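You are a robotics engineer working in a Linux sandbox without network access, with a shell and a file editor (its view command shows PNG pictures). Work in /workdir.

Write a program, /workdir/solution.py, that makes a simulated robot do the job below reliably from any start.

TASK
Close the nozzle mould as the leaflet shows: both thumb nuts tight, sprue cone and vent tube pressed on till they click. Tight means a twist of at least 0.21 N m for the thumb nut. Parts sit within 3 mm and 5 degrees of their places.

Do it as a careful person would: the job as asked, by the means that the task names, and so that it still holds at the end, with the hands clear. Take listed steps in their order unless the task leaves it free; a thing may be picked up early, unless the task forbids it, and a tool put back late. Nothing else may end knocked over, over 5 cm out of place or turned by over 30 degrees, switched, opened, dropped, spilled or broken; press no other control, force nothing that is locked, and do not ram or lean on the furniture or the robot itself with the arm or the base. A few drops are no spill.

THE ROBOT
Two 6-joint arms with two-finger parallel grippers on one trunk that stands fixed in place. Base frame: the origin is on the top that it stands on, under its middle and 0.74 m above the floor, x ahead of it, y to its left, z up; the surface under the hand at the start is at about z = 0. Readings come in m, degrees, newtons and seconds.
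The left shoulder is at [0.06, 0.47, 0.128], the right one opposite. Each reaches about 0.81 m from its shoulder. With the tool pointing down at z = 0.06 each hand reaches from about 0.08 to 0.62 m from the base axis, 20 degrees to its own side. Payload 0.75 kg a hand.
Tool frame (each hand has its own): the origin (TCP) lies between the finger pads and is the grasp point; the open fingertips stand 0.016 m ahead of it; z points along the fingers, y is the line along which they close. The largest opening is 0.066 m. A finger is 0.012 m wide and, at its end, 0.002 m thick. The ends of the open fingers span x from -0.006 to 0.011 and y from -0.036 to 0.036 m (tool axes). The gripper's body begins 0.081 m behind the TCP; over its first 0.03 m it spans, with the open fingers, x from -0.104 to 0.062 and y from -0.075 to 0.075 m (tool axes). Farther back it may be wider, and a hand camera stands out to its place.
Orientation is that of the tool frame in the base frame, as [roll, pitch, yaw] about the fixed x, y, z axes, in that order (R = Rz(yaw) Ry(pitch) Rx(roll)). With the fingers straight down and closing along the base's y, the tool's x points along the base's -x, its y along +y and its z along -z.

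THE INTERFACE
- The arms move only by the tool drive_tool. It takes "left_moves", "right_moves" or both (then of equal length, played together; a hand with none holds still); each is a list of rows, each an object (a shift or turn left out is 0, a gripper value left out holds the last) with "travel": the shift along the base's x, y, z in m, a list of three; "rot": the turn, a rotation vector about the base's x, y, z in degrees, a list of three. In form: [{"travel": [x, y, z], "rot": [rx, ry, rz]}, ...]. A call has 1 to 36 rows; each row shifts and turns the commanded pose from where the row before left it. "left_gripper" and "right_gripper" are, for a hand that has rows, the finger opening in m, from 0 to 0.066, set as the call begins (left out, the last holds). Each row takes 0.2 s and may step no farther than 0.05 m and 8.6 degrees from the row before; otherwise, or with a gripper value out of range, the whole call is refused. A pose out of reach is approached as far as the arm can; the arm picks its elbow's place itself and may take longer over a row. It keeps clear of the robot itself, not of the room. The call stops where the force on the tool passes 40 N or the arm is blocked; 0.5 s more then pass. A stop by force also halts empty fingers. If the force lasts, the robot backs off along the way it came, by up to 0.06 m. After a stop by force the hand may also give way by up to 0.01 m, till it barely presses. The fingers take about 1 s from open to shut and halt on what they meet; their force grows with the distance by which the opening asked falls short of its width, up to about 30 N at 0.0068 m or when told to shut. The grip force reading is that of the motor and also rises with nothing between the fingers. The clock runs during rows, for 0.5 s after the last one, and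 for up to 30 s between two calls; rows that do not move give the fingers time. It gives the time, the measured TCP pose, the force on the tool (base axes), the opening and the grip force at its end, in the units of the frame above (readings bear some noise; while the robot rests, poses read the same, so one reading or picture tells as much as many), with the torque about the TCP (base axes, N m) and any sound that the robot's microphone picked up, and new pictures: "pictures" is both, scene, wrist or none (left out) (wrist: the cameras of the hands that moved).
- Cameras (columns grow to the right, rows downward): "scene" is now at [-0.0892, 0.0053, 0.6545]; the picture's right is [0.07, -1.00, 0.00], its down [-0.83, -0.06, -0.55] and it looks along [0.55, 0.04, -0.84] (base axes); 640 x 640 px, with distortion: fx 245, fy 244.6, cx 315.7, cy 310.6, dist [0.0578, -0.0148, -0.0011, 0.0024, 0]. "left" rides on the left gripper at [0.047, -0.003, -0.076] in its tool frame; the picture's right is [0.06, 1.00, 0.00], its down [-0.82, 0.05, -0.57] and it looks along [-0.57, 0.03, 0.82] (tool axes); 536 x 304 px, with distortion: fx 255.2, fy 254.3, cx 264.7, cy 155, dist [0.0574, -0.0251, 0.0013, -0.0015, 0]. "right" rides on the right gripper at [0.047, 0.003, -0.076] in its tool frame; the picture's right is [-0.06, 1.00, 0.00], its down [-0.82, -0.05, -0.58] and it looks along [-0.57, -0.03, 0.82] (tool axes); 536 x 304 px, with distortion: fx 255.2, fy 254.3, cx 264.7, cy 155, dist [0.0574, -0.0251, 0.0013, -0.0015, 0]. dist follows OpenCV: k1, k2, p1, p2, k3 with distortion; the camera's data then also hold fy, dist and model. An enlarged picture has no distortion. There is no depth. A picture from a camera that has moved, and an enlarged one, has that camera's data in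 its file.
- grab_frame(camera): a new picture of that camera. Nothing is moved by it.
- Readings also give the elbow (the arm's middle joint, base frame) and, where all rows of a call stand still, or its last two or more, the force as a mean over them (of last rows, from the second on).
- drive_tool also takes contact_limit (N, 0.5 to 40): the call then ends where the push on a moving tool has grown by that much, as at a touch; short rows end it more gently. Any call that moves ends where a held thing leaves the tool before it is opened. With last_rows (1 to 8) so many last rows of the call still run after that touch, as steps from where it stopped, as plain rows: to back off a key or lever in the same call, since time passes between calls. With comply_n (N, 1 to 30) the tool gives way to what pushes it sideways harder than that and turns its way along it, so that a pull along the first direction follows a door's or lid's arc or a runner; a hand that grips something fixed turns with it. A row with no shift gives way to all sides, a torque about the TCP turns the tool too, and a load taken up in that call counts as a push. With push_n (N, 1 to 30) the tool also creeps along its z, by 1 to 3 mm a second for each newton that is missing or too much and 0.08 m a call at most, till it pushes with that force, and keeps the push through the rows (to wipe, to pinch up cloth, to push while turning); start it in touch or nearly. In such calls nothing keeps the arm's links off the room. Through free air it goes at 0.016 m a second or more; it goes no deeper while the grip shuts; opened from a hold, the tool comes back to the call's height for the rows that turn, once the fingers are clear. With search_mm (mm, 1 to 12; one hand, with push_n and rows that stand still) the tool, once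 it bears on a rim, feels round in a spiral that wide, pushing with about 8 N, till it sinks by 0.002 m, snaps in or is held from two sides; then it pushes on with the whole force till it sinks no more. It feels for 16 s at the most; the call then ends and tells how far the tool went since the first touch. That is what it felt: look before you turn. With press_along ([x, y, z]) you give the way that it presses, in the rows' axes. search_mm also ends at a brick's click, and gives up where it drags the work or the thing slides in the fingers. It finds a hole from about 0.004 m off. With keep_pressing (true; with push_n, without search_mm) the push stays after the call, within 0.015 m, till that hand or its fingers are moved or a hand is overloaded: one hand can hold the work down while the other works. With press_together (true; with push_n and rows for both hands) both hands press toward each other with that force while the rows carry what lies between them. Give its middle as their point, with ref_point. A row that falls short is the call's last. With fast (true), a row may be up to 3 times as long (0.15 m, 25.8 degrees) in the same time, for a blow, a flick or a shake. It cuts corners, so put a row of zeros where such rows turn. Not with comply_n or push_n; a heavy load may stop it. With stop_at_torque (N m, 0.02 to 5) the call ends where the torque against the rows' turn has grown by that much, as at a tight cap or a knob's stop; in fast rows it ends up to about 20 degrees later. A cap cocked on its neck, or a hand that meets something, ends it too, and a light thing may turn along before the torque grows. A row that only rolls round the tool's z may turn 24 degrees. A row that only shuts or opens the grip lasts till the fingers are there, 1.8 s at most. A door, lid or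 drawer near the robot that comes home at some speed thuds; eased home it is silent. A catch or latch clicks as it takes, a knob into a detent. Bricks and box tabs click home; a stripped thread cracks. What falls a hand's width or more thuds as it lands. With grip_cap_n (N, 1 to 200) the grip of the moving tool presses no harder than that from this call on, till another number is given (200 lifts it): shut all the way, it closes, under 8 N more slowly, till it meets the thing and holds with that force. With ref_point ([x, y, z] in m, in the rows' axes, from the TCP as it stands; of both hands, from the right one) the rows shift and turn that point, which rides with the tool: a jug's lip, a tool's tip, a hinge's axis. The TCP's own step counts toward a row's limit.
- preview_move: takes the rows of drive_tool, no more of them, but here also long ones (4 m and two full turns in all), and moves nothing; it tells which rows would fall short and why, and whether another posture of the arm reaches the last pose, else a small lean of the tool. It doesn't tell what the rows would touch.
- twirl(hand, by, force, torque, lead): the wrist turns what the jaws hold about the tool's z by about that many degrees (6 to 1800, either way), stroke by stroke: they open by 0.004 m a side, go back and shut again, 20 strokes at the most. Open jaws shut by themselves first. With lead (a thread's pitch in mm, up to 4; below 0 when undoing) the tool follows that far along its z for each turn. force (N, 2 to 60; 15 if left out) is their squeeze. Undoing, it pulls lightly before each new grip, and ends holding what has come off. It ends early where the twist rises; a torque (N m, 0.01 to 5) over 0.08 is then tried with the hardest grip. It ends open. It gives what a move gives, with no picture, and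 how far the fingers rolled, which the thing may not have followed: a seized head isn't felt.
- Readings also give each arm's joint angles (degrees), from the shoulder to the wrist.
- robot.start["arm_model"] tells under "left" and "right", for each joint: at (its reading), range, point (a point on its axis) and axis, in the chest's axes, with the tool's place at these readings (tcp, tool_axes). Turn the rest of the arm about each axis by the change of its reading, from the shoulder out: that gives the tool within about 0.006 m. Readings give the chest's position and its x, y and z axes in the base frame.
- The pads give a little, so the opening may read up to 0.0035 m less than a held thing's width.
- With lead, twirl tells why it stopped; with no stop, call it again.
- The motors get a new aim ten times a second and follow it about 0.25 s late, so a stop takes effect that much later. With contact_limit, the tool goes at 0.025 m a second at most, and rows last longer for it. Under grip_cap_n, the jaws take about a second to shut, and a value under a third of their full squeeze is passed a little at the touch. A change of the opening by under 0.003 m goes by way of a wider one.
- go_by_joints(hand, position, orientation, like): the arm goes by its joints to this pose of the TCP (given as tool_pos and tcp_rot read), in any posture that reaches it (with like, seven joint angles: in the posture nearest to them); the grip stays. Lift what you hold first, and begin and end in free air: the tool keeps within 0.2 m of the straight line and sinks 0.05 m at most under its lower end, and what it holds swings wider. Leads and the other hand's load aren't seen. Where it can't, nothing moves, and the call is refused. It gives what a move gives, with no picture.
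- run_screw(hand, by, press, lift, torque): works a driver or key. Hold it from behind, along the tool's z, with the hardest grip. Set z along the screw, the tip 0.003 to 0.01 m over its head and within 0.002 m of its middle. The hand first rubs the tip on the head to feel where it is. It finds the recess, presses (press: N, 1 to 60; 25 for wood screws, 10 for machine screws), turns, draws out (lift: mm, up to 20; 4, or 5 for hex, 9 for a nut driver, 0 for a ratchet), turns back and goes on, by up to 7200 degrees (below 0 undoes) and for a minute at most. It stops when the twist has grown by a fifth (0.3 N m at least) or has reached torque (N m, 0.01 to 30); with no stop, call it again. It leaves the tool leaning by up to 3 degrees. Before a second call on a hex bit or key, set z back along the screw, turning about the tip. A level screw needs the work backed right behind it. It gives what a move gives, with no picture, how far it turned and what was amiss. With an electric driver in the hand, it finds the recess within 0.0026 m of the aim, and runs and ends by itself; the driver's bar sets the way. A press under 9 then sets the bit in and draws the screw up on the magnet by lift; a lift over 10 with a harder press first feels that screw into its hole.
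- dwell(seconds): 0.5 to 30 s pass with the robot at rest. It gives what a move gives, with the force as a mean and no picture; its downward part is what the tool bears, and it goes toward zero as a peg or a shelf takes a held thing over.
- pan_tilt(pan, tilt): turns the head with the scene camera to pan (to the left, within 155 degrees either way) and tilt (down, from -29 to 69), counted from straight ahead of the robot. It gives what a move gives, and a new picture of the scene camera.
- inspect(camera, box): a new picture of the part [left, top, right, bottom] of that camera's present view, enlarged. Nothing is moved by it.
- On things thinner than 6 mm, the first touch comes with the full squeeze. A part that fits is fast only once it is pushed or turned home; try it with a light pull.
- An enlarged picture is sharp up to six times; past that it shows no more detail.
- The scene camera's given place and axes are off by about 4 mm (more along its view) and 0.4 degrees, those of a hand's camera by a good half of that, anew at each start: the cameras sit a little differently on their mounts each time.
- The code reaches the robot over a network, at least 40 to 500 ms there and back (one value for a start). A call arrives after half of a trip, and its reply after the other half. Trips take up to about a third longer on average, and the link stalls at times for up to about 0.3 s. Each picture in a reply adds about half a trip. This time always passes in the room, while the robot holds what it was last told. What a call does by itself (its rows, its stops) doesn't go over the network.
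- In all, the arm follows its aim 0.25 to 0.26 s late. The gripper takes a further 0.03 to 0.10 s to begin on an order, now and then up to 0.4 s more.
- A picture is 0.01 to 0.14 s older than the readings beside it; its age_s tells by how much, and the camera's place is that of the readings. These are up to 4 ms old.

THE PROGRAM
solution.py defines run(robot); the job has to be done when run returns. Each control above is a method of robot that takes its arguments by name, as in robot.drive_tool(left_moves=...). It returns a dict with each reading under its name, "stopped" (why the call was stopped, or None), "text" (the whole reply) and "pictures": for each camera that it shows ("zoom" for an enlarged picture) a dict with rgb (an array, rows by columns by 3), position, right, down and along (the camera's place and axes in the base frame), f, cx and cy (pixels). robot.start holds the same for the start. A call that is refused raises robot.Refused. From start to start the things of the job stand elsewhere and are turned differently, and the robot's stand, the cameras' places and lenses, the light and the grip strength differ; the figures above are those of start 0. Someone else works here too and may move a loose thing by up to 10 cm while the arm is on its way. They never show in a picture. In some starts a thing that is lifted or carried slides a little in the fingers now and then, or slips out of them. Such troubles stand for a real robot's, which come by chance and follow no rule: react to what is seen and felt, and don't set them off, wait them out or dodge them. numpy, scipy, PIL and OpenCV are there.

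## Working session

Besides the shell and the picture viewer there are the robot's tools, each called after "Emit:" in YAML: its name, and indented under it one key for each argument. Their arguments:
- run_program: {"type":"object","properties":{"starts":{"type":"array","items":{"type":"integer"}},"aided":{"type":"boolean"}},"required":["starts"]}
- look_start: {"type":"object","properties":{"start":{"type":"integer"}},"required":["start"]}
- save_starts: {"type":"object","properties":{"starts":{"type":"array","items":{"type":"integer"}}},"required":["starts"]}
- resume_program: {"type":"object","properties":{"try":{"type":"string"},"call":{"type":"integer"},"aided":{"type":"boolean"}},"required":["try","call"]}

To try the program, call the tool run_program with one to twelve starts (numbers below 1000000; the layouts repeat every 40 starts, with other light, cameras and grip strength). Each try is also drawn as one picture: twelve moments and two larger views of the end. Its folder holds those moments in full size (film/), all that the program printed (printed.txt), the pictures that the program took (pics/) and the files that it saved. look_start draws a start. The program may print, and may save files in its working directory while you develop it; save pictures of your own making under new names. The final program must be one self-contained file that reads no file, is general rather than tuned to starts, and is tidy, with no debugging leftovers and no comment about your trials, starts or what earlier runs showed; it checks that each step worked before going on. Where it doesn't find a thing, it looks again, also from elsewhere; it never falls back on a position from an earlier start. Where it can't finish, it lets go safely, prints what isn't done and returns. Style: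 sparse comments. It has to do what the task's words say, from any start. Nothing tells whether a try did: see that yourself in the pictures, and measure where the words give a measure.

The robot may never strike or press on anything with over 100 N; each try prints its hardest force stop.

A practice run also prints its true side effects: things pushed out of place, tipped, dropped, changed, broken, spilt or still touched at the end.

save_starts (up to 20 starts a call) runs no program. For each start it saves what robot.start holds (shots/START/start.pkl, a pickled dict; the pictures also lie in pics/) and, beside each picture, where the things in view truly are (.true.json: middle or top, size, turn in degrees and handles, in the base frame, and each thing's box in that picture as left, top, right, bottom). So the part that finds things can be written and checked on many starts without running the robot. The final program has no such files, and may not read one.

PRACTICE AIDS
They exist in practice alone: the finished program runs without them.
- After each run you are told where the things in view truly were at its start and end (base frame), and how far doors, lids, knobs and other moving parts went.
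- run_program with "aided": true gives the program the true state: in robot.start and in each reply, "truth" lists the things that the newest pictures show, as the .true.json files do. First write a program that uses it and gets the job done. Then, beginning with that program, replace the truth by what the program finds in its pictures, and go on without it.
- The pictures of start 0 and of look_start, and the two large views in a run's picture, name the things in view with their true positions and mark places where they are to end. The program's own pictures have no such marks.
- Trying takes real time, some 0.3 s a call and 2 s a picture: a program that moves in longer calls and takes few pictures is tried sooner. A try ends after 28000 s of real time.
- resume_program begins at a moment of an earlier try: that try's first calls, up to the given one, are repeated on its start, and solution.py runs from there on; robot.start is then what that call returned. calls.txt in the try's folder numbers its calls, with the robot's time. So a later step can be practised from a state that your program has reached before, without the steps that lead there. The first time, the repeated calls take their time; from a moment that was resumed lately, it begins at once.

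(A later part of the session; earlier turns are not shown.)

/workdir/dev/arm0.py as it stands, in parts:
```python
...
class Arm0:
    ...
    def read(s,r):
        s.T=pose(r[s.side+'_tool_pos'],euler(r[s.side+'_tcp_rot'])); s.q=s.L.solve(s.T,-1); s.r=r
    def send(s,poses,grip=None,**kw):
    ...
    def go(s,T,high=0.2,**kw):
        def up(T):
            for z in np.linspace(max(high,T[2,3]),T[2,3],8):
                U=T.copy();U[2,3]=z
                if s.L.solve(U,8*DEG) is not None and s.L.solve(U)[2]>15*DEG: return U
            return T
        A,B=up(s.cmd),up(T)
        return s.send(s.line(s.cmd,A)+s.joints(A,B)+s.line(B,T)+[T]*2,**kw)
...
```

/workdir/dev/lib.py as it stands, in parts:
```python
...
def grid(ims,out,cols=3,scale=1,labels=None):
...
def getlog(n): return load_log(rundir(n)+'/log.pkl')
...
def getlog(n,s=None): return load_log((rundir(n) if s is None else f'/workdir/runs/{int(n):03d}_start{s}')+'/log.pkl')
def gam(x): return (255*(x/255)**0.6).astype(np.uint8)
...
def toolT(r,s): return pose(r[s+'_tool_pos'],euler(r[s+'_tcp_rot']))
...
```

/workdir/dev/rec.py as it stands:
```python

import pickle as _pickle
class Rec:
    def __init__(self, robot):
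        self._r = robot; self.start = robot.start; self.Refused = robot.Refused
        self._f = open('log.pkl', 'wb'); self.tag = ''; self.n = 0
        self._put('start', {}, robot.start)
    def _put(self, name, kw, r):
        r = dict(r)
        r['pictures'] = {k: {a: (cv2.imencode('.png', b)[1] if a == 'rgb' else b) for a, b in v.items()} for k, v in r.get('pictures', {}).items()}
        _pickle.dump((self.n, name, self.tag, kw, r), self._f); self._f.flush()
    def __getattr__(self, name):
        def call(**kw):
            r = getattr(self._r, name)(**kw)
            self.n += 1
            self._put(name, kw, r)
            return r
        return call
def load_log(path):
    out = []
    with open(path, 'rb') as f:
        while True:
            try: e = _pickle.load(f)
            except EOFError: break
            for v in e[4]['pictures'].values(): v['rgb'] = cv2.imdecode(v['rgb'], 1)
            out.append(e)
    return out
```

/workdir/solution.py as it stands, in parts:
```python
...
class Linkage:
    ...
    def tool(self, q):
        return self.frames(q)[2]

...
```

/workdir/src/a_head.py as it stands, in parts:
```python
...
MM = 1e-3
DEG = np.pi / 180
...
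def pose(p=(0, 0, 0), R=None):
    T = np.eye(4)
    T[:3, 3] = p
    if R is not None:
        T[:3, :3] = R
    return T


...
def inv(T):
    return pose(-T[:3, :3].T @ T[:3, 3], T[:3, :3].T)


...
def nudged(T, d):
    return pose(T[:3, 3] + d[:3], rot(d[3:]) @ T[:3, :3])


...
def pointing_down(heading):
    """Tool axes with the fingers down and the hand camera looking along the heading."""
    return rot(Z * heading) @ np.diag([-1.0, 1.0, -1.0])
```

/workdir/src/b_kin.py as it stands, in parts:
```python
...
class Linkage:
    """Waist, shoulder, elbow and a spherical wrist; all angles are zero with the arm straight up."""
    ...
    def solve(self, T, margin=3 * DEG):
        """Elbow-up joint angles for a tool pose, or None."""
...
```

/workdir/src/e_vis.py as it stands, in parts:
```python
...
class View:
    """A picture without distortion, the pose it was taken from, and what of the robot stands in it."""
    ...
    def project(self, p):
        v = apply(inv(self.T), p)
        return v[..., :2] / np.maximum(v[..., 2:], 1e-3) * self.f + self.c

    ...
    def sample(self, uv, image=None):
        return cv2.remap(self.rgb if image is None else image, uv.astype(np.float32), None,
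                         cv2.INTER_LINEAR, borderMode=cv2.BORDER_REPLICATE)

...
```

```bash
cd /workdir && cat > /tmp/a.py <<'E'
exec(open('/workdir/dev/lib.py').read())
np.set_printoptions(precision=2)
def plot(im,x,y,xr,yr,c):
    for a,b in zip(x,y): cv2.circle(im,(int(150+a/xr*150),int(150-b/yr*150)),2,c,-1)
ims=[]
for s in (2,3,9):
    log=getlog(8,s)
    st=log[0][4]; L=Linkage(st['arm_model']['left'],np.array(st['chest position']))
    cmd=pose([0.33,0.15,0.2],pointing_down(0)); C=[];Q=[]
    for n,name,tag,kw,r in log:
        if name=='drive_tool' and 'left_moves' in kw:
            for row in kw['left_moves']: cmd=nudged(cmd,np.r_[row.get('travel',[0,0,0]),np.array(row.get('rot',[0,0,0]))*DEG])
            if tag==('fric',): C.append(L.solve(cmd,-1)/DEG);Q.append(L.solve(toolT(r,'left'),-1)/DEG)
    C=np.array(C);Q=np.array(Q)
    u=C[1:]-Q[:-1]; e=(C-Q)[1:]; m=np.diff(Q,axis=0); dc=np.diff(C,axis=0)
    for j in range(6):
        im=np.full((300,300,3),255,np.uint8); im[150]=0; im[:,150]=0; im[:,0]=128; im[0]=128
        plot(im,np.clip(u[:,j],-2.4,2.4),e[:,j],2.5,2.5 if j in(1,2) else 1,(255,0,0)); ims.append(im)
        A=np.c_[np.tanh(dc/0.2),np.clip(dc,-2,2),np.ones(len(m))]; x=np.linalg.lstsq(A,e[:,j],rcond=None)[0]; print(j,x,(e[:,j]-A@x).std().round(2),e[:,j].std().round(2))
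grid(ims,'/tmp/m.png',6)
print(np.c_[dc[:,4],m[:,4],e[:,4],dc[:,0],m[:,0],e[:,0],dc[:,5],m[:,5],e[:,5]][:30])
E
python3 /tmp/a.py
```

```text
0 [ 0.14  0.03  0.02  0.03 -0.03 -0.02 -0.01 -0.07 -0.08 -0.05  0.02  0.03  0.02] 0.13 0.17
1 [ 0.08  0.01 -0.05 -0.04  0.04  0.16 -0.2   0.56  0.15  0.13 -0.03 -0.26 -0.71] 0.38 0.51
2 [-0.    0.01  0.2  -0.09 -0.04 -0.05  0.04  0.    0.13  0.12 -0.03  0.04 -0.45] 0.27 0.36
3 [ 0.01 -0.04  0.04  0.06  0.03  0.06  0.    0.06 -0.03  0.08 -0.02 -0.09  0.04] 0.1 0.14
4 [-0.01  0.1  -0.14  0.11  0.05 -0.    0.09 -0.13  0.22 -0.16  0.25  0.04 -0.06] 0.19 0.25
5 [-0.07  0.07  0.02  0.03 -0.03  0.02  0.06 -0.15 -0.06 -0.06  0.02  0.16 -0.01] 0.18 0.22
0 [ 0.17 -0.01 -0.    0.04  0.05  0.01 -0.02  0.03 -0.01 -0.07 -0.07 -0.02  0.03] 0.1 0.16
1 [ 0.19  0.15  0.09  0.15  0.15 -0.08 -0.15  0.39 -0.16 -0.11 -0.34  0.08 -0.98] 0.34 0.5
2 [-0.08 -0.02  0.15 -0.02  0.    0.09  0.11  0.02  0.08  0.04 -0.06 -0.09 -0.42] 0.25 0.32
3 [-0.02  0.    0.02  0.12 -0.06  0.04  0.04 -0.07 -0.05  0.07  0.12 -0.05  0.03] 0.11 0.17
4 [ 0.08  0.   -0.05  0.09  0.03 -0.01 -0.08  0.01  0.14 -0.08  0.21  0.03  0.04] 0.17 0.23
5 [ 0.01  0.03 -0.09  0.14  0.04  0.12  0.    0.07  0.1  -0.18 -0.04  0.03  0.05] 0.14 0.19
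0 [ 0.16  0.02  0.03 -0.05  0.01 -0.02 -0.05 -0.06 -0.02  0.03 -0.01  0.01  0.01] 0.09 0.13
1 [-0.03  0.19 -0.07 -0.05 -0.12 -0.06 -0.03  0.26  0.19  0.11  0.18  0.07 -0.85] 0.37 0.47
2 [ 0.01  0.02  0.13 -0.   -0.13  0.03 -0.   -0.03  0.26 -0.03  0.15 -0.05 -0.48] 0.28 0.38
3 [ 0.07 -0.01  0.02  0.13 -0.01 -0.   -0.09  0.01 -0.04 -0.03 -0.02 -0.   -0.  ] 0.1 0.14
4 [-0.07  0.09 -0.06  0.02  0.09 -0.03  0.04 -0.11  0.2  -0.    0.27  0.09 -0.01] 0.2 0.29
5 [ 0.02  0.06 -0.   -0.03 -0.01  0.1   0.   -0.06  0.02 -0.01 -0.01  0.08 -0.03] 0.14 0.2
[[  0.     0.02  -0.55   0.     0.03  -0.06   0.     0.04   0.17]
 [  0.62   0.     0.07  -0.08  -0.01  -0.13   0.17   0.39  -0.05]
 [ -0.59  -0.03  -0.49   1.03   0.72   0.19  -0.98  -1.05   0.01]
 [ -0.11  -0.1   -0.5    0.1    0.19   0.09  -0.39  -0.21  -0.17]
 [  0.32  -0.15  -0.03   0.03  -0.01   0.13   0.19  -0.06   0.09]
 [  0.81   0.31   0.47   0.13  -0.     0.26  -0.28  -0.18  -0.02]
 [ -0.17   0.22   0.08  -0.23  -0.05   0.08   0.2   -0.11   0.3 ]
 [ -0.26  -0.05  -0.13  -0.28  -0.22   0.01   0.64   0.88   0.06]
 [  0.37   0.22   0.01   0.13  -0.01   0.15  -0.26  -0.1   -0.1 ]
 [  0.16  -0.02   0.19  -0.41  -0.07  -0.19   0.95   0.62   0.22]
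 [ -1.69  -1.1   -0.4    0.78   0.53   0.06 -12.2  -11.83  -0.15]
 [  0.    -0.04  -0.36   0.     0.     0.06   0.     0.    -0.15]
 [ -0.04  -0.17  -0.23  -0.53  -0.37  -0.1   -0.5   -0.58  -0.07]
 [  0.51   0.25   0.02  -0.41  -0.42  -0.09   0.54   0.38   0.09]
 [ -0.31  -0.23  -0.06   0.92   0.54   0.29  -0.26  -0.24   0.07]
 [ -0.06  -0.16   0.04   0.06   0.18   0.16   1.36   1.12   0.32]
 [  0.06  -0.14   0.24  -0.16   0.04  -0.03  -0.54   0.06  -0.28]
 [  0.61   0.39   0.46   0.34   0.16   0.15   0.01  -0.13  -0.14]
 [  0.46   0.71   0.2   -0.46  -0.31  -0.01  -0.4   -0.31  -0.23]
 [ -0.17  -0.07   0.11  -0.22  -0.13  -0.11   0.86   0.69  -0.06]
 [ -0.49   0.06  -0.44   0.24   0.     0.14  -0.18   0.04  -0.28]
 [  5.23   4.59   0.21  14.66  14.84  -0.04  58.75  58.21   0.27]
 [  0.     0.06   0.15   0.    -0.01  -0.03   0.    -0.01   0.28]
 [ -0.5    0.02  -0.38  -0.01  -0.    -0.04   0.51   0.79  -0.01]
 [ -0.5   -0.6   -0.28   0.67   0.59   0.05   0.25   0.14   0.1 ]
 [  0.31  -0.02   0.04   0.27   0.13   0.18  -0.92  -0.7   -0.13]
 [  0.16   0.11   0.09  -0.5   -0.09  -0.23   0.18   0.07  -0.01]
 [  0.68   0.45   0.32  -0.04  -0.17  -0.1   -0.6   -0.69   0.08]
 [ -0.63  -0.35   0.05  -0.51  -0.36  -0.25  -0.56  -0.24  -0.24]
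 [ -0.16  -0.17   0.05   0.14   0.02  -0.13   0.37   0.31  -0.18]]
```

View /tmp/m.png

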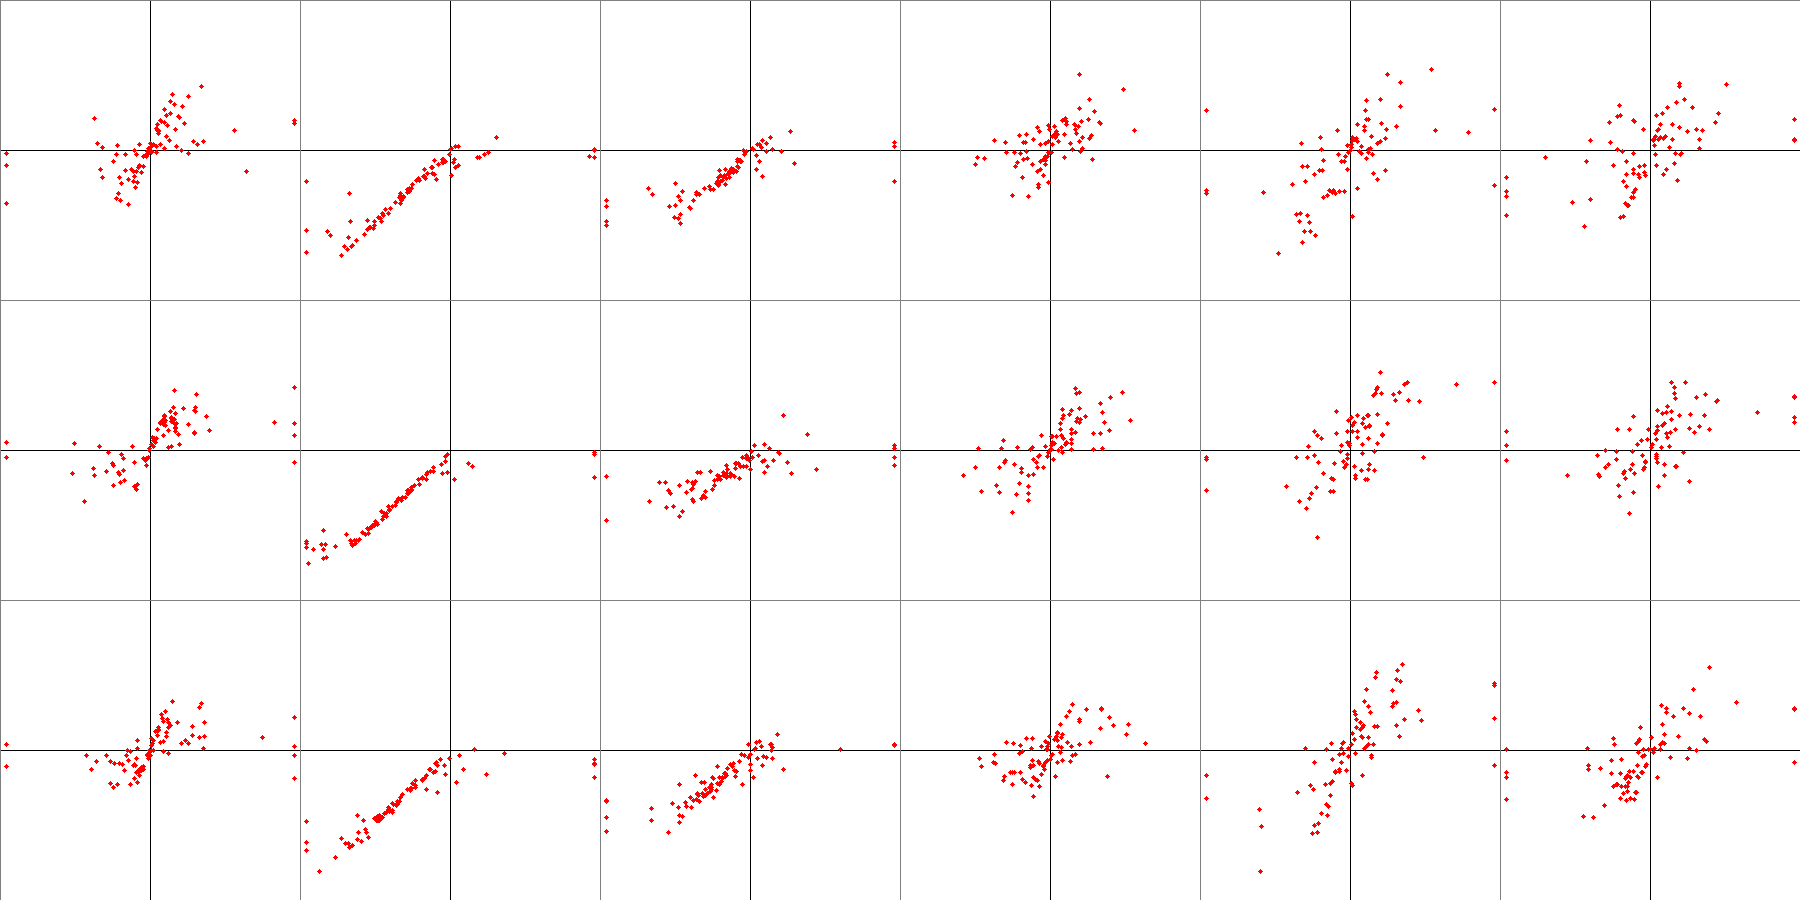

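```bash
cd /workdir && cat > dev/exp4.py <<'E'

def run(robot):
    robot=Rec(robot)
    L,R=Arm0(robot,'left'),Arm0(robot,'right')
    R.go(pose([0.3,-0.5,0.25],pointing_down(0)))
    r=robot.go_by_joints(hand='left',position=[0.3,0.12,0.17],orientation=[180,0,180])
    L.cmd=pose([0.3,0.12,0.17],pointing_down(0))
    L.send([L.cmd]*3)
    for j,st,n in ((0,0.001,10),(0,0.03,40),(0,-0.1,20),(0,0.3,15),(4,0.05,30),(5,0.05,20),(5,3,10),(1,0.1,25),(2,-0.1,20)):
        robot.tag=('stair',j,st)
        for k in range(n):
            q=L.L.solve(L.cmd); q[j]+=st*DEG
            L.send([L.L.tool(q)]*3)
    robot.tag=('dither',)
    q=L.L.solve(L.cmd); rng=np.random.default_rng(1)
    for k in range(20):
        q1=q+rng.normal(0,0.3,6)*DEG
        L.send([L.L.tool(q1+a*np.array([.15,.7,.4,.1,.3,.15])*DEG) for a in (1.6,1.6,-1.4,-1.4,1.2,1.2,-1.1,-1.1,1,1,-.9,-.9,0.7,-0.5,0,0)])
E
cat src/*.py dev/rec.py dev/arm0.py dev/exp4.py > solution.py
```

```text
(no output)
```

Emit:
run_program:
  starts: [2,3]
  aided: true

```text
start 2: the program ran to its end; ended at 392 s after 213 calls; force stops 0; side effects: none; picture: runs/009_start2/film.png
truly, at the start (base frame, m): oval core middle [0.213, -0.064, 0.025], turned -170.0 degrees; mould half middle [0.085, 0.287, 0.028], turned 30.0 degrees; flange clip middle [0.207, 0.326, 0.022], turned 151.0 degrees; mould half middle [0.263, 0.43, 0.028], turned 79.0 degrees; flange clip middle [0.343, -0.152, 0.022], turned 26.0 degrees; mould lid middle [0.394, 0.315, 0.01], turned -91.0 degrees; thumb nut middle [0.218, -0.005, 0.008], turned -46.0 degrees; thumb nut middle [0.114, 0.052, 0.008], turned -22.0 degrees; sprue cone middle [0.087, -0.083, 0.019], turned 158.0 degrees; vent tube middle [0.412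, -0.066, 0.02], turned 152.0 degrees; mould base plate middle [0.23, 0.15, 0.048], turned -90.0 degrees; leaflet middle [0.558, 0.096, 0.133], turned -90.0 degrees
truly, at the end (base frame, m): oval core middle [0.213, -0.064, 0.025], turned -170.0 degrees; mould half middle [0.085, 0.287, 0.028], turned 30.0 degrees; flange clip middle [0.207, 0.326, 0.022], turned 151.0 degrees; mould half middle [0.263, 0.43, 0.028], turned 79.0 degrees; flange clip middle [0.343, -0.152, 0.022], turned 26.0 degrees; mould lid middle [0.394, 0.315, 0.01], turned -91.0 degrees; thumb nut middle [0.218, -0.005, 0.008], turned -46.0 degrees; thumb nut middle [0.114, 0.052, 0.008], turned -22.0 degrees; sprue cone middle [0.087, -0.083, 0.019], turned 158.0 degrees; vent tube middle [0.412, -0.066, 0.02], turned 152.0 degrees; mould base plate middle [0.23, 0.15, 0.048], turned -90.0 degrees; leaflet middle [0.558, 0.096, 0.133], turned -90.0 degrees

start 3: the program ran to its end; ended at 328 s after 213 calls; force stops 0; side effects: none; picture: runs/009_start3/film.png
truly, at the start (base frame, m): oval core middle [0.469, -0.256, 0.025], turned 147.0 degrees; mould half middle [0.475, 0.082, 0.028], turned -123.0 degrees; flange clip middle [0.222, 0.238, 0.022], turned 129.0 degrees; mould half middle [0.299, 0.271, 0.028], turned 76.0 degrees; flange clip middle [0.168, 0.148, 0.022], turned -20.0 degrees; mould lid middle [0.489, 0.288, 0.01], turned -101.0 degrees; thumb nut middle [0.453, -0.127, 0.008], turned -78.0 degrees; thumb nut middle [0.441, -0.03, 0.008], turned 163.0 degrees; sprue cone middle [0.17, -0.152, 0.019], turned 176.0 degrees; vent tube middle [0.431, -0.173, 0.02], turned 140.0 degrees; mould base plate middle [0.33, 0.05, 0.048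], turned -90.0 degrees; leaflet middle [0.655, 0.114, 0.133], turned -89.0 degrees
truly, at the end (base frame, m): oval core middle [0.469, -0.256, 0.025], turned 147.0 degrees; mould half middle [0.475, 0.082, 0.028], turned -123.0 degrees; flange clip middle [0.222, 0.238, 0.022], turned 129.0 degrees; mould half middle [0.299, 0.271, 0.028], turned 76.0 degrees; flange clip middle [0.168, 0.148, 0.022], turned -20.0 degrees; mould lid middle [0.489, 0.288, 0.01], turned -101.0 degrees; thumb nut middle [0.453, -0.127, 0.008], turned -78.0 degrees; thumb nut middle [0.441, -0.03, 0.008], turned 163.0 degrees; sprue cone middle [0.17, -0.152, 0.019], turned 176.0 degrees; vent tube middle [0.431, -0.173, 0.02], turned 140.0 degrees; mould base plate middle [0.33, 0.05, 0.048], turned -90.0 degrees; leaflet middle [0.655, 0.114, 0.133], turned -89.0 degrees
```

```bash
cd /workdir && cat > dev/stair.py <<'E'
exec(open('/workdir/dev/lib.py').read())
np.set_printoptions(precision=2)
ims=[]
for s in (2,3):
    log=getlog(9,s)
    st=log[0][4]; L=Linkage(st['arm_model']['left'],np.array(st['chest position']))
    cmd=pose([0.3,0.12,0.17],pointing_down(0)); C=[];Q=[];G=[]
    for n,name,tag,kw,r in log:
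        if name=='drive_tool' and 'left_moves' in kw:
            for row in kw['left_moves']: cmd=nudged(cmd,np.r_[row.get('travel',[0,0,0]),np.array(row.get('rot',[0,0,0]))*DEG])
            C.append(L.solve(cmd,-1)/DEG);Q.append(L.solve(toolT(r,'left'),-1)/DEG);G.append(tag)
    C=np.array(C);Q=np.array(Q);E=C-Q
    im=np.full((1200,900,3),255,np.uint8)
    for j in range(6):
        y0=100+200*j; im[y0]=180; im[y0-100]=0; mid=[0,-.85,-.45,0,0,0][j]
        for i in range(len(E)):
            cv2.circle(im,(10+4*i,int(y0-(E[i,j]-mid)*100)),2,(255,0,0),-1)
            if i and G[i]!=G[i-1]:
                im[:,8+4*i]=150; i0=i-1; cv2.putText(im,str(G[i][1:]),(10+4*i,14),0,0.4,(0,0,0))
            if i and abs(Q[i,j]-Q[i0,j])<1: cv2.circle(im,(10+4*i,int(y0-(Q[i,j]-Q[i0,j])*100)),2,(0,0,255),-1)
    ims.append(im); print(E[-20:].mean(0),E[-20:].std(0))
grid(ims,'/tmp/m.png',2)
E
python3 dev/stair.py
```

```text
[-0.07 -1.1   0.04  0.03 -0.25 -0.14] [0.13 0.25 0.21 0.08 0.18 0.13]
[-0.02 -1.14  0.07 -0.07 -0.26 -0.06] [0.06 0.13 0.19 0.05 0.17 0.14]
```

View /tmp/m.png

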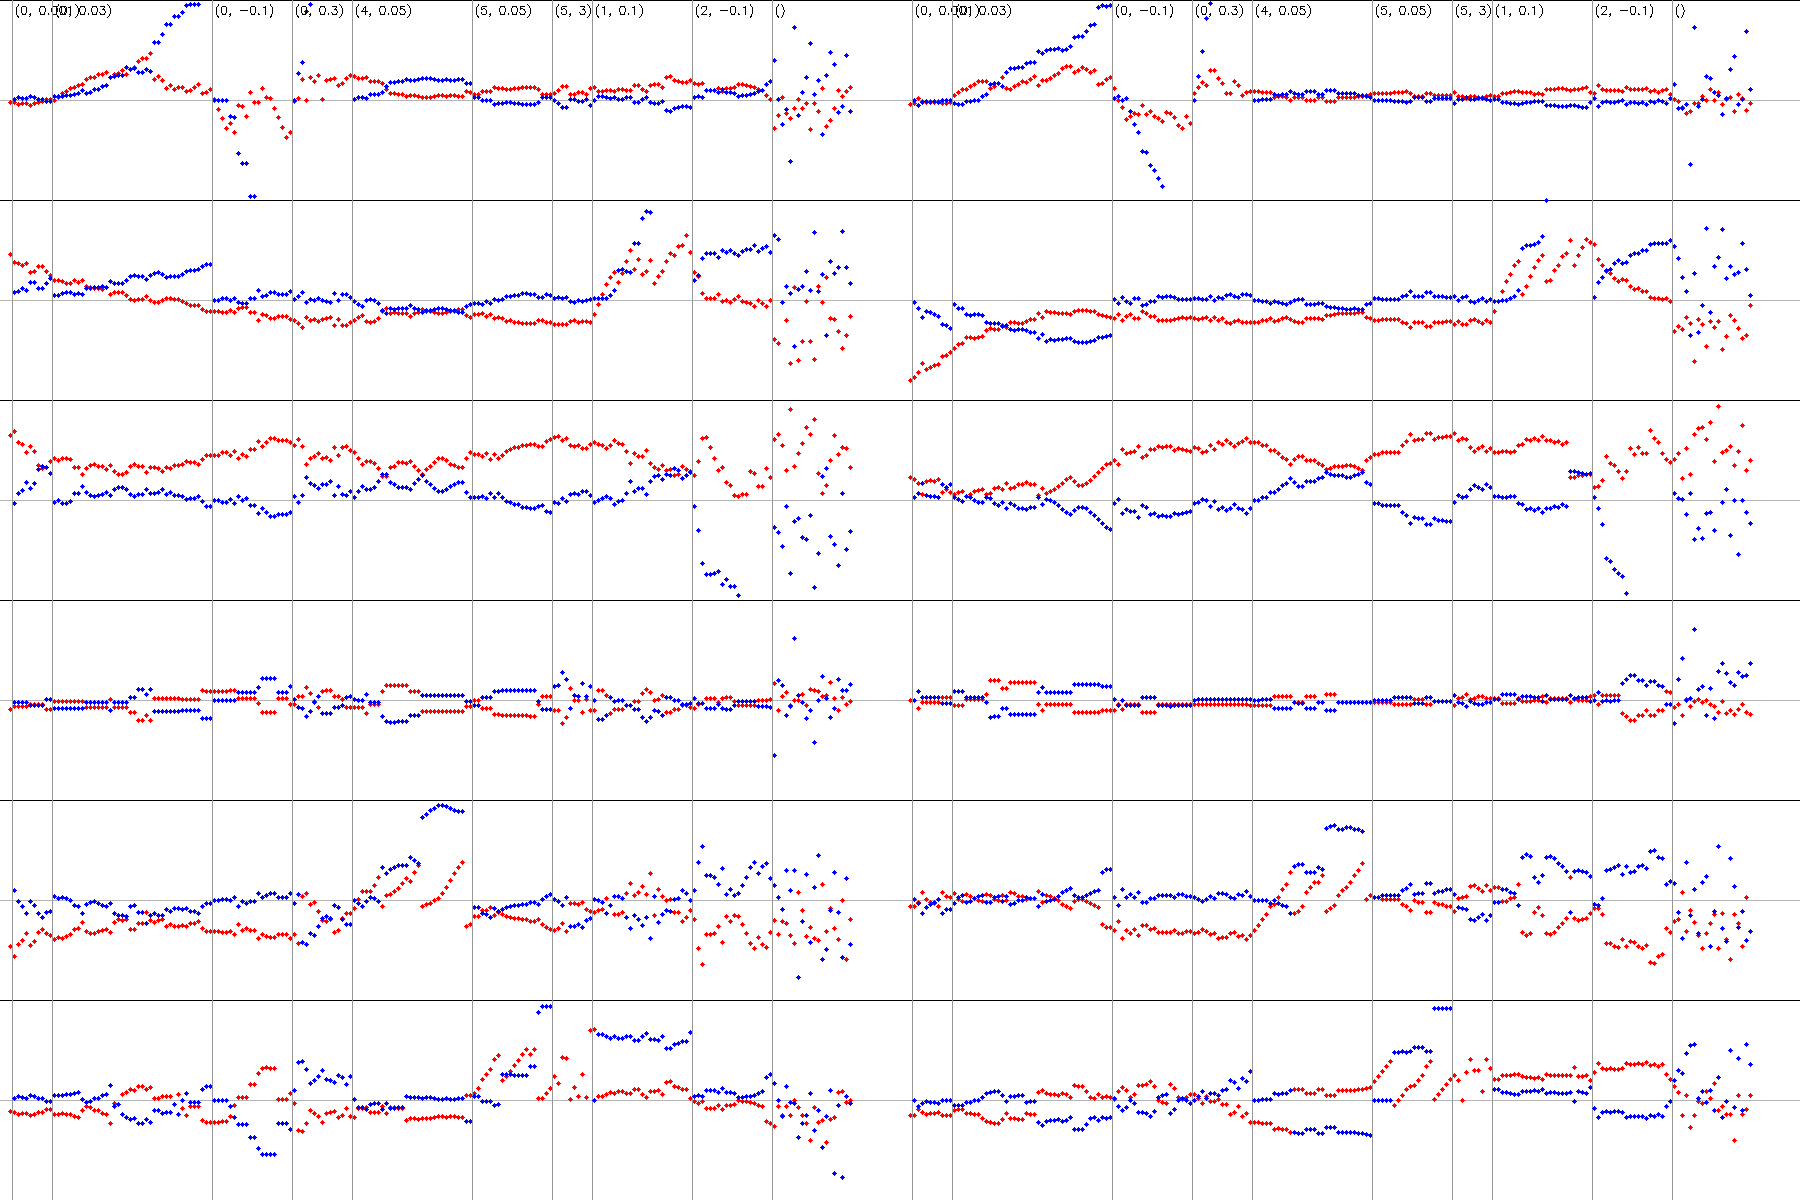

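```bash
cd /workdir && cat > /tmp/a.py <<'E'
exec(open('/workdir/dev/lib.py').read())
np.set_printoptions(precision=1)
log=getlog(9,3)
cmd=pose([0.3,0.12,0.17],pointing_down(0))
for n,name,tag,kw,r in log:
    if name=='drive_tool' and 'left_moves' in kw:
        for row in kw['left_moves']: cmd=nudged(cmd,np.r_[row.get('travel',[0,0,0]),np.array(row.get('rot',[0,0,0]))*DEG])
        if tag in (('stair',4,0.05),('stair',1,0.1),('stair',5,0.05)): print(tag[1],cmd[:3,3]*1000,np.array(r['left_tool_pos'])*1000,*r['left_tcp_rot'],'|',*r['left_joint angles'],'|',*r['left_mean force'])
E
python3 /tmp/a.py
```

```text
4 [322.  136.4 170. ] [321.8 136.  162.7] 178.9 -0.7 -176.6 | 51.9 14.3 0.0 83.7 0.0 83.3 55.2 | 0.2 -0.27 0.44
4 [321.9 136.5 170. ] [321.8 136.  162.7] 178.9 -0.7 -176.6 | 51.9 14.3 0.0 83.7 0.0 83.3 55.2 | 0.32 -0.49 0.4
4 [321.8 136.7 170. ] [321.8 136.1 162.7] 178.9 -0.7 -176.6 | 51.9 14.3 0.0 83.7 0.0 83.4 55.2 | -0.26 0.32 -0.27
4 [321.7 136.8 170. ] [321.8 136.1 162.7] 178.9 -0.7 -176.6 | 51.9 14.3 0.0 83.7 0.0 83.4 55.2 | 0.62 -0.8 0.77
4 [321.6 136.9 170. ] [321.7 136.2 162.6] 178.9 -0.7 -176.6 | 51.9 14.3 0.0 83.7 0.0 83.3 55.2 | 2.28 -3.45 1.85
4 [321.5 137.1 170. ] [321.7 136.3 162.4] 178.9 -0.8 -176.6 | 51.9 14.3 0.0 83.7 0.0 83.3 55.2 | 2.38 -3.24 1.86
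4 [321.4 137.2 170. ] [321.6 136.3 162.3] 178.9 -0.8 -176.6 | 51.9 14.3 0.0 83.8 0.0 83.3 55.2 | 1.72 -2.92 1.31
4 [321.3 137.4 170. ] [321.6 136.4 162.2] 178.9 -0.8 -176.6 | 51.9 14.3 0.0 83.8 0.0 83.3 55.2 | 1.94 -2.88 1.4
4 [321.2 137.5 170. ] [321.6 136.5 162.2] 178.9 -0.8 -176.6 | 51.9 14.3 0.0 83.8 0.0 83.3 55.2 | 2.0 -2.16 1.37
4 [321.1 137.6 170. ] [321.8 136.6 161.8] 178.9 -0.8 -176.6 | 51.9 14.3 0.0 83.8 0.0 83.3 55.2 | 1.86 -2.96 1.18
4 [321.  137.8 170. ] [320.9 137.7 161.9] 178.5 -1.0 -176.2 | 51.9 14.3 0.0 83.8 0.0 83.7 55.6 | -1.07 0.73 -0.88
4 [320.8 137.9 170. ] [320.9 137.6 162. ] 178.5 -1.0 -176.2 | 51.9 14.3 0.0 83.8 0.0 83.7 55.6 | -0.45 0.76 -0.48
4 [320.7 138.  170. ] [320.9 137.6 162. ] 178.5 -1.0 -176.2 | 51.9 14.3 0.0 83.8 0.0 83.7 55.6 | -0.5 0.38 -0.02
4 [320.6 138.2 170. ] [321.  137.6 162.1] 178.6 -1.0 -176.2 | 51.9 14.3 0.0 83.8 0.1 83.7 55.6 | -0.14 0.52 -0.23
4 [320.5 138.3 170. ] [321.  137.6 162.1] 178.6 -1.0 -176.2 | 51.9 14.3 0.0 83.8 0.1 83.7 55.6 | -0.09 -0.17 -0.13
4 [320.4 138.5 170. ] [321.  137.6 162.1] 178.6 -1.0 -176.2 | 51.9 14.3 0.0 83.8 0.1 83.7 55.6 | 0.18 -0.5 0.16
4 [320.3 138.6 170. ] [320.8 137.8 161.9] 178.5 -1.0 -176.2 | 51.9 14.3 0.0 83.9 0.1 83.7 55.6 | 3.23 -4.15 1.72
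4 [320.2 138.7 170. ] [320.8 137.8 161.8] 178.5 -1.0 -176.2 | 51.9 14.3 0.0 83.9 0.1 83.7 55.6 | 2.06 -2.56 1.04
4 [320.1 138.9 170. ] [319.8 139.1 161.9] 178.2 -1.3 -176.2 | 51.9 14.3 0.0 83.9 0.1 84.1 55.6 | -2.16 2.83 -1.9
4 [320. 139. 170.] [319.8 139.1 162. ] 178.2 -1.3 -176.2 | 51.9 14.3 0.0 83.9 0.1 84.1 55.6 | -1.67 2.1 -1.16
4 [319.9 139.1 170. ] [319.8 139.1 162.1] 178.2 -1.3 -176.2 | 51.9 14.3 0.0 83.8 0.1 84.1 55.6 | -1.32 1.98 -1.47
4 [319.8 139.3 170. ] [319.9 139.  162.2] 178.2 -1.2 -176.2 | 51.9 14.3 0.0 83.8 0.0 84.1 55.6 | -0.98 1.6 -1.36
4 [319.7 139.4 170. ] [319.9 139.  162.2] 178.2 -1.2 -176.2 | 51.9 14.3 0.0 83.8 0.0 84.1 55.6 | -1.04 1.79 -0.8
4 [319.6 139.6 170. ] [319.9 139.  162.3] 178.2 -1.2 -176.2 | 51.9 14.3 0.0 83.8 0.0 84.1 55.6 | -1.22 1.34 -0.84
4 [319.4 139.7 170. ] [319.9 139.  162.3] 178.2 -1.2 -176.2 | 51.9 14.3 0.0 83.8 0.0 84.1 55.6 | 1.08 -1.08 0.85
4 [319.3 139.8 170.1] [319.9 139.  162.2] 178.2 -1.2 -176.2 | 51.9 14.3 0.0 83.8 0.0 84.1 55.6 | 1.63 -1.42 0.92
4 [319.2 140.  170.1] [319.8 139.  162.2] 178.2 -1.2 -176.2 | 51.9 14.3 0.0 83.8 0.0 84.1 55.6 | 1.07 -1.07 0.99
4 [319.1 140.1 170.1] [319.8 139.  162.1] 178.2 -1.2 -176.2 | 51.9 14.3 0.0 83.8 0.0 84.1 55.6 | 1.31 -1.02 0.84
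4 [319.  140.2 170.1] [319.1 139.7 162.3] 177.9 -1.4 -176.2 | 51.9 14.3 0.0 83.8 0.0 84.4 55.6 | -2.22 3.0 -1.47
4 [318.9 140.4 170.1] [319.1 139.6 162.3] 177.9 -1.4 -176.2 | 51.9 14.3 0.0 83.8 0.0 84.4 55.6 | -1.85 3.06 -1.16
5 [318.9 140.4 170.1] [319.1 139.5 162.4] 177.9 -1.4 -176.2 | 51.9 14.3 0.0 83.8 0.0 84.4 55.6 | -1.89 2.59 -1.65
5 [318.9 140.4 170.1] [319.1 139.5 162.4] 177.9 -1.4 -176.2 | 51.9 14.3 0.0 83.8 0.0 84.4 55.6 | -1.49 2.6 -0.85
5 [318.9 140.4 170.1] [319.1 139.5 162.5] 177.9 -1.4 -176.2 | 51.9 14.3 0.0 83.8 0.0 84.5 55.6 | -0.91 1.35 -1.0
5 [318.9 140.4 170.1] [319.1 139.5 162.5] 177.9 -1.4 -176.2 | 51.9 14.3 0.0 83.8 0.0 84.5 55.6 | -0.81 1.16 -0.7
5 [318.9 140.4 170.1] [319.1 139.5 162.5] 177.9 -1.4 -176.2 | 51.9 14.3 0.0 83.7 0.0 84.5 55.6 | -1.1 1.07 -0.74
5 [318.9 140.4 170.1] [319.1 139.5 162.5] 177.9 -1.4 -176.7 | 51.9 14.3 0.0 83.7 0.0 84.5 55.2 | 0.37 -0.83 0.43
5 [318.9 140.4 170.1] [319.1 139.5 162.5] 177.9 -1.4 -176.7 | 51.9 14.3 0.0 83.7 0.0 84.5 55.2 | -2.46 2.6 -1.62
5 [318.9 140.4 170.1] [319.2 139.4 162.7] 177.9 -1.4 -176.7 | 51.9 14.3 0.0 83.7 0.0 84.5 55.2 | -2.25 2.77 -1.79
5 [318.9 140.4 170.1] [319.2 139.3 162.8] 177.9 -1.4 -176.7 | 51.9 14.3 0.0 83.7 0.0 84.5 55.2 | -2.03 2.5 -1.66
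5 [318.9 140.4 170.1] [319.4 139.2 162.9] 177.9 -1.4 -176.7 | 51.9 14.3 0.0 83.6 0.0 84.5 55.2 | -1.92 2.07 -0.98
5 [318.9 140.4 170.1] [319.5 139.2 162.9] 178.0 -1.4 -176.7 | 51.9 14.3 0.0 83.6 0.0 84.5 55.2 | -0.68 0.91 -0.73
5 [318.9 140.4 170.1] [319.5 139.2 163. ] 178.0 -1.4 -176.7 | 51.9 14.3 0.0 83.6 0.0 84.6 55.2 | -0.49 0.95 -0.94
5 [318.9 140.4 170.1] [319.5 139.2 163. ] 178.0 -1.4 -176.7 | 51.9 14.3 0.0 83.6 0.0 84.6 55.2 | 0.27 -0.31 0.66
5 [318.9 140.4 170.1] [319.4 139.2 163. ] 177.9 -1.4 -176.7 | 51.9 14.3 0.0 83.6 0.0 84.6 55.2 | -0.09 -0.27 -0.07
5 [318.9 140.4 170.1] [319.4 139.2 163. ] 177.9 -1.4 -176.7 | 51.9 14.3 0.0 83.6 0.0 84.6 55.2 | -0.55 0.42 -1.03
5 [318.9 140.4 170.1] [319.5 139.2 163. ] 178.0 -1.4 -177.1 | 51.9 14.3 0.0 83.6 0.0 84.6 54.7 | -0.74 0.64 -0.79
5 [318.9 140.4 170.1] [319.5 139.2 163.1] 178.0 -1.4 -177.1 | 51.9 14.3 0.0 83.6 0.0 84.6 54.7 | -0.6 0.43 -0.95
5 [318.9 140.4 170.1] [319.5 139.2 163.1] 178.0 -1.4 -177.1 | 51.9 14.3 0.0 83.6 0.0 84.6 54.7 | -0.36 0.63 -1.16
5 [318.9 140.4 170.1] [319.5 139.2 163.2] 178.0 -1.4 -177.1 | 51.9 14.3 0.0 83.6 0.0 84.6 54.7 | 0.08 0.11 -0.66
5 [318.9 140.4 170.1] [319.5 139.2 163.2] 178.0 -1.4 -177.1 | 51.9 14.3 0.0 83.6 0.0 84.6 54.7 | 0.31 -0.48 -0.04
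1 [319.  140.3 169.3] [319.4 139.2 162.4] 179.0 -2.2 152.9 | 51.9 14.3 0.0 83.7 0.0 84.4 24.8 | 0.53 -0.84 0.42
1 [319.  140.3 168.6] [319.4 139.2 162.4] 179.0 -2.2 152.9 | 51.9 14.3 0.0 83.7 0.0 84.4 24.8 | 0.68 -0.36 0.8
1 [319.  140.2 167.9] [319.1 139.5 162.4] 178.9 -2.3 152.9 | 51.9 14.3 0.0 83.7 0.0 84.6 24.8 | -2.45 3.75 -0.67
1 [319.1 140.2 167.1] [319.1 139.5 162.4] 178.9 -2.3 152.9 | 51.9 14.3 0.0 83.7 0.0 84.6 24.8 | -2.91 3.4 -0.46
1 [319.1 140.1 166.4] [319.1 139.4 162.2] 178.9 -2.3 152.9 | 51.9 14.4 0.0 83.7 0.0 84.6 24.8 | -2.57 3.32 -0.52
1 [319.2 140.  165.7] [319.1 139.3 162.1] 178.9 -2.3 152.9 | 51.9 14.4 0.0 83.7 0.0 84.6 24.8 | -1.33 2.08 0.92
1 [319.2 140.  164.9] [319.4 138.6 162. ] 179.0 -2.2 152.9 | 51.9 14.4 0.0 83.7 0.0 84.4 24.8 | -0.82 1.06 1.85
1 [319.2 139.9 164.2] [318.7 139.8 159. ] 178.6 -3.0 152.9 | 51.9 14.8 0.0 83.7 0.0 84.8 24.8 | -4.19 5.31 -1.75
1 [319.3 139.9 163.5] [318.8 139.7 159.1] 178.6 -3.0 152.9 | 51.9 14.8 0.0 83.6 0.0 84.8 24.8 | -3.59 4.88 -1.45
1 [319.3 139.8 162.7] [318.8 139.7 159. ] 178.6 -3.0 152.9 | 51.9 14.8 0.0 83.6 0.0 84.8 24.8 | -1.46 1.65 1.14
1 [319.4 139.8 162. ] [319.4 139.1 159. ] 178.7 -2.8 152.9 | 51.9 14.9 0.0 83.6 0.0 84.7 24.8 | -0.57 0.58 1.98
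1 [319.4 139.8 161.3] [319.4 139.  158.7] 178.7 -2.8 152.9 | 51.9 14.9 0.0 83.7 0.0 84.6 24.8 | -0.61 0.38 1.51
1 [319.4 139.7 160.6] [319.3 139.  158.5] 178.7 -2.9 152.9 | 51.9 14.9 0.0 83.7 0.0 84.6 24.8 | -0.8 0.67 1.97
1 [319.5 139.7 159.8] [318.8 139.4 155.7] 178.4 -3.4 152.9 | 51.9 15.3 0.0 83.7 0.0 84.8 24.8 | -1.85 2.47 0.71
1 [319.5 139.6 159.1] [318.7 139.3 155.1] 178.4 -3.5 152.9 | 51.9 15.4 0.0 83.7 0.0 84.8 24.8 | -2.74 3.7 -0.37
1 [319.5 139.6 158.4] [318.7 139.3 155. ] 178.4 -3.5 152.9 | 51.9 15.4 0.0 83.7 0.0 84.8 24.8 | -2.03 2.87 0.52
1 [319.6 139.5 157.6] [318.8 139.1 154.6] 178.4 -3.5 152.9 | 51.9 15.4 0.0 83.7 0.0 84.7 24.8 | -1.06 1.58 1.11
1 [319.6 139.5 156.9] [318.8 139.1 154.4] 178.4 -3.5 152.9 | 51.9 15.5 0.0 83.7 0.0 84.7 24.8 | -0.94 1.67 1.61
1 [319.6 139.5 156.2] [319.  138.9 154. ] 178.4 -3.5 152.9 | 51.9 15.5 0.0 83.7 0.0 84.7 24.8 | -1.14 1.19 1.55
1 [319.7 139.4 155.4] [319.1 139.1 152.4] 178.4 -3.4 152.9 | 52.0 15.5 0.0 84.0 0.0 84.3 24.8 | 0.68 -1.05 2.42
1 [319.7 139.4 154.7] [318.2 140.  149.9] 178.1 -4.1 153.0 | 52.0 15.9 0.0 84.0 0.0 84.7 24.8 | -3.47 4.86 -1.47
1 [319.7 139.3 154. ] [318.2 140.  150. ] 178.1 -4.1 152.9 | 52.0 15.9 0.0 84.0 0.0 84.7 24.8 | -3.27 4.47 -1.3
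1 [319.7 139.3 153.2] [318.2 139.9 149.9] 178.1 -4.1 152.9 | 52.0 15.9 0.0 83.9 0.0 84.7 24.8 | -2.14 2.51 0.74
1 [319.8 139.3 152.5] [318.2 139.8 149.8] 178.1 -4.1 152.9 | 52.0 15.9 0.0 83.9 0.0 84.7 24.8 | -1.74 2.19 0.5
1 [319.8 139.2 151.7] [318.5 139.8 148.8] 178.1 -4.2 152.9 | 52.0 16.0 0.0 83.9 0.0 84.7 24.8 | -2.33 2.49 0.7
```

```bash
cd /workdir
cat > /tmp/a.py <<'E'
exec(open('/workdir/dev/lib.py').read())
ims=[];lab=[]
for s in (2,3,9):
  log=getlog(7,s)
  for n,name,tag,kw,r in log:
    if tag==('finger',) and 'left' in r['pictures'] and r['left_gripper_width']>0.06:
        v=View(r['pictures']['left']); v.T=inv(toolT(r,'left'))@v.T; print(v.T)
        for sg in (1,-1):
            x,z=np.meshgrid(np.arange(-40,40,0.125),np.arange(25,-65,-0.125))
            p=np.stack([x*MM,np.full_like(x,sg*r['left_gripper_width']/2),z*MM],-1)
            im=gam(np.clip(v.sample(v.project(p))*2,0,255)).copy()
            for k in range(0,720,80): im[k+40,::4]=(255,255,0)
            for k in range(0,640,80): im[::4,k]=(255,255,0)
            im[200]=(255,0,0); im[:,320]=(255,0,0)
            ims.append(im); lab.append(f'{s} {sg}')
grid([ims[i] for i in (0,2,4,1,3,5)],'/tmp/m.png',3,0.8,[lab[i] for i in (0,2,4,1,3,5)])
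ims=[]
for s in (2,3,9,21,27,35):
  log=getlog(7,s)
  e=[e for e in log if e[2]==('finger',) and e[1]=='inspect' and e[3]['camera']=='right'][0]
  ims.append(gam(np.clip(e[4]['pictures']['zoom']['rgb']*1.5,0,255))[:,100:450])
grid(ims,'/tmp/m2.png',3,1.7)
E
python3 /tmp/a.py
```

```text
[[ 0.059  -0.816  -0.575   0.0477]
 [ 0.9983  0.0489  0.0331 -0.0022]
 [ 0.0011 -0.576   0.8175 -0.076 ]
 [ 0.      0.      0.      1.    ]]
[[ 0.0591 -0.8164 -0.5744  0.0473]
 [ 0.9982  0.0489  0.0333 -0.0032]
 [ 0.0008 -0.5753  0.8179 -0.0754]
 [ 0.      0.      0.      1.    ]]
[[ 0.06   -0.8169 -0.5737  0.0469]
 [ 0.9982  0.0504  0.0325 -0.0031]
 [ 0.0024 -0.5746  0.8184 -0.0756]
 [ 0.      0.      0.      1.    ]]
```

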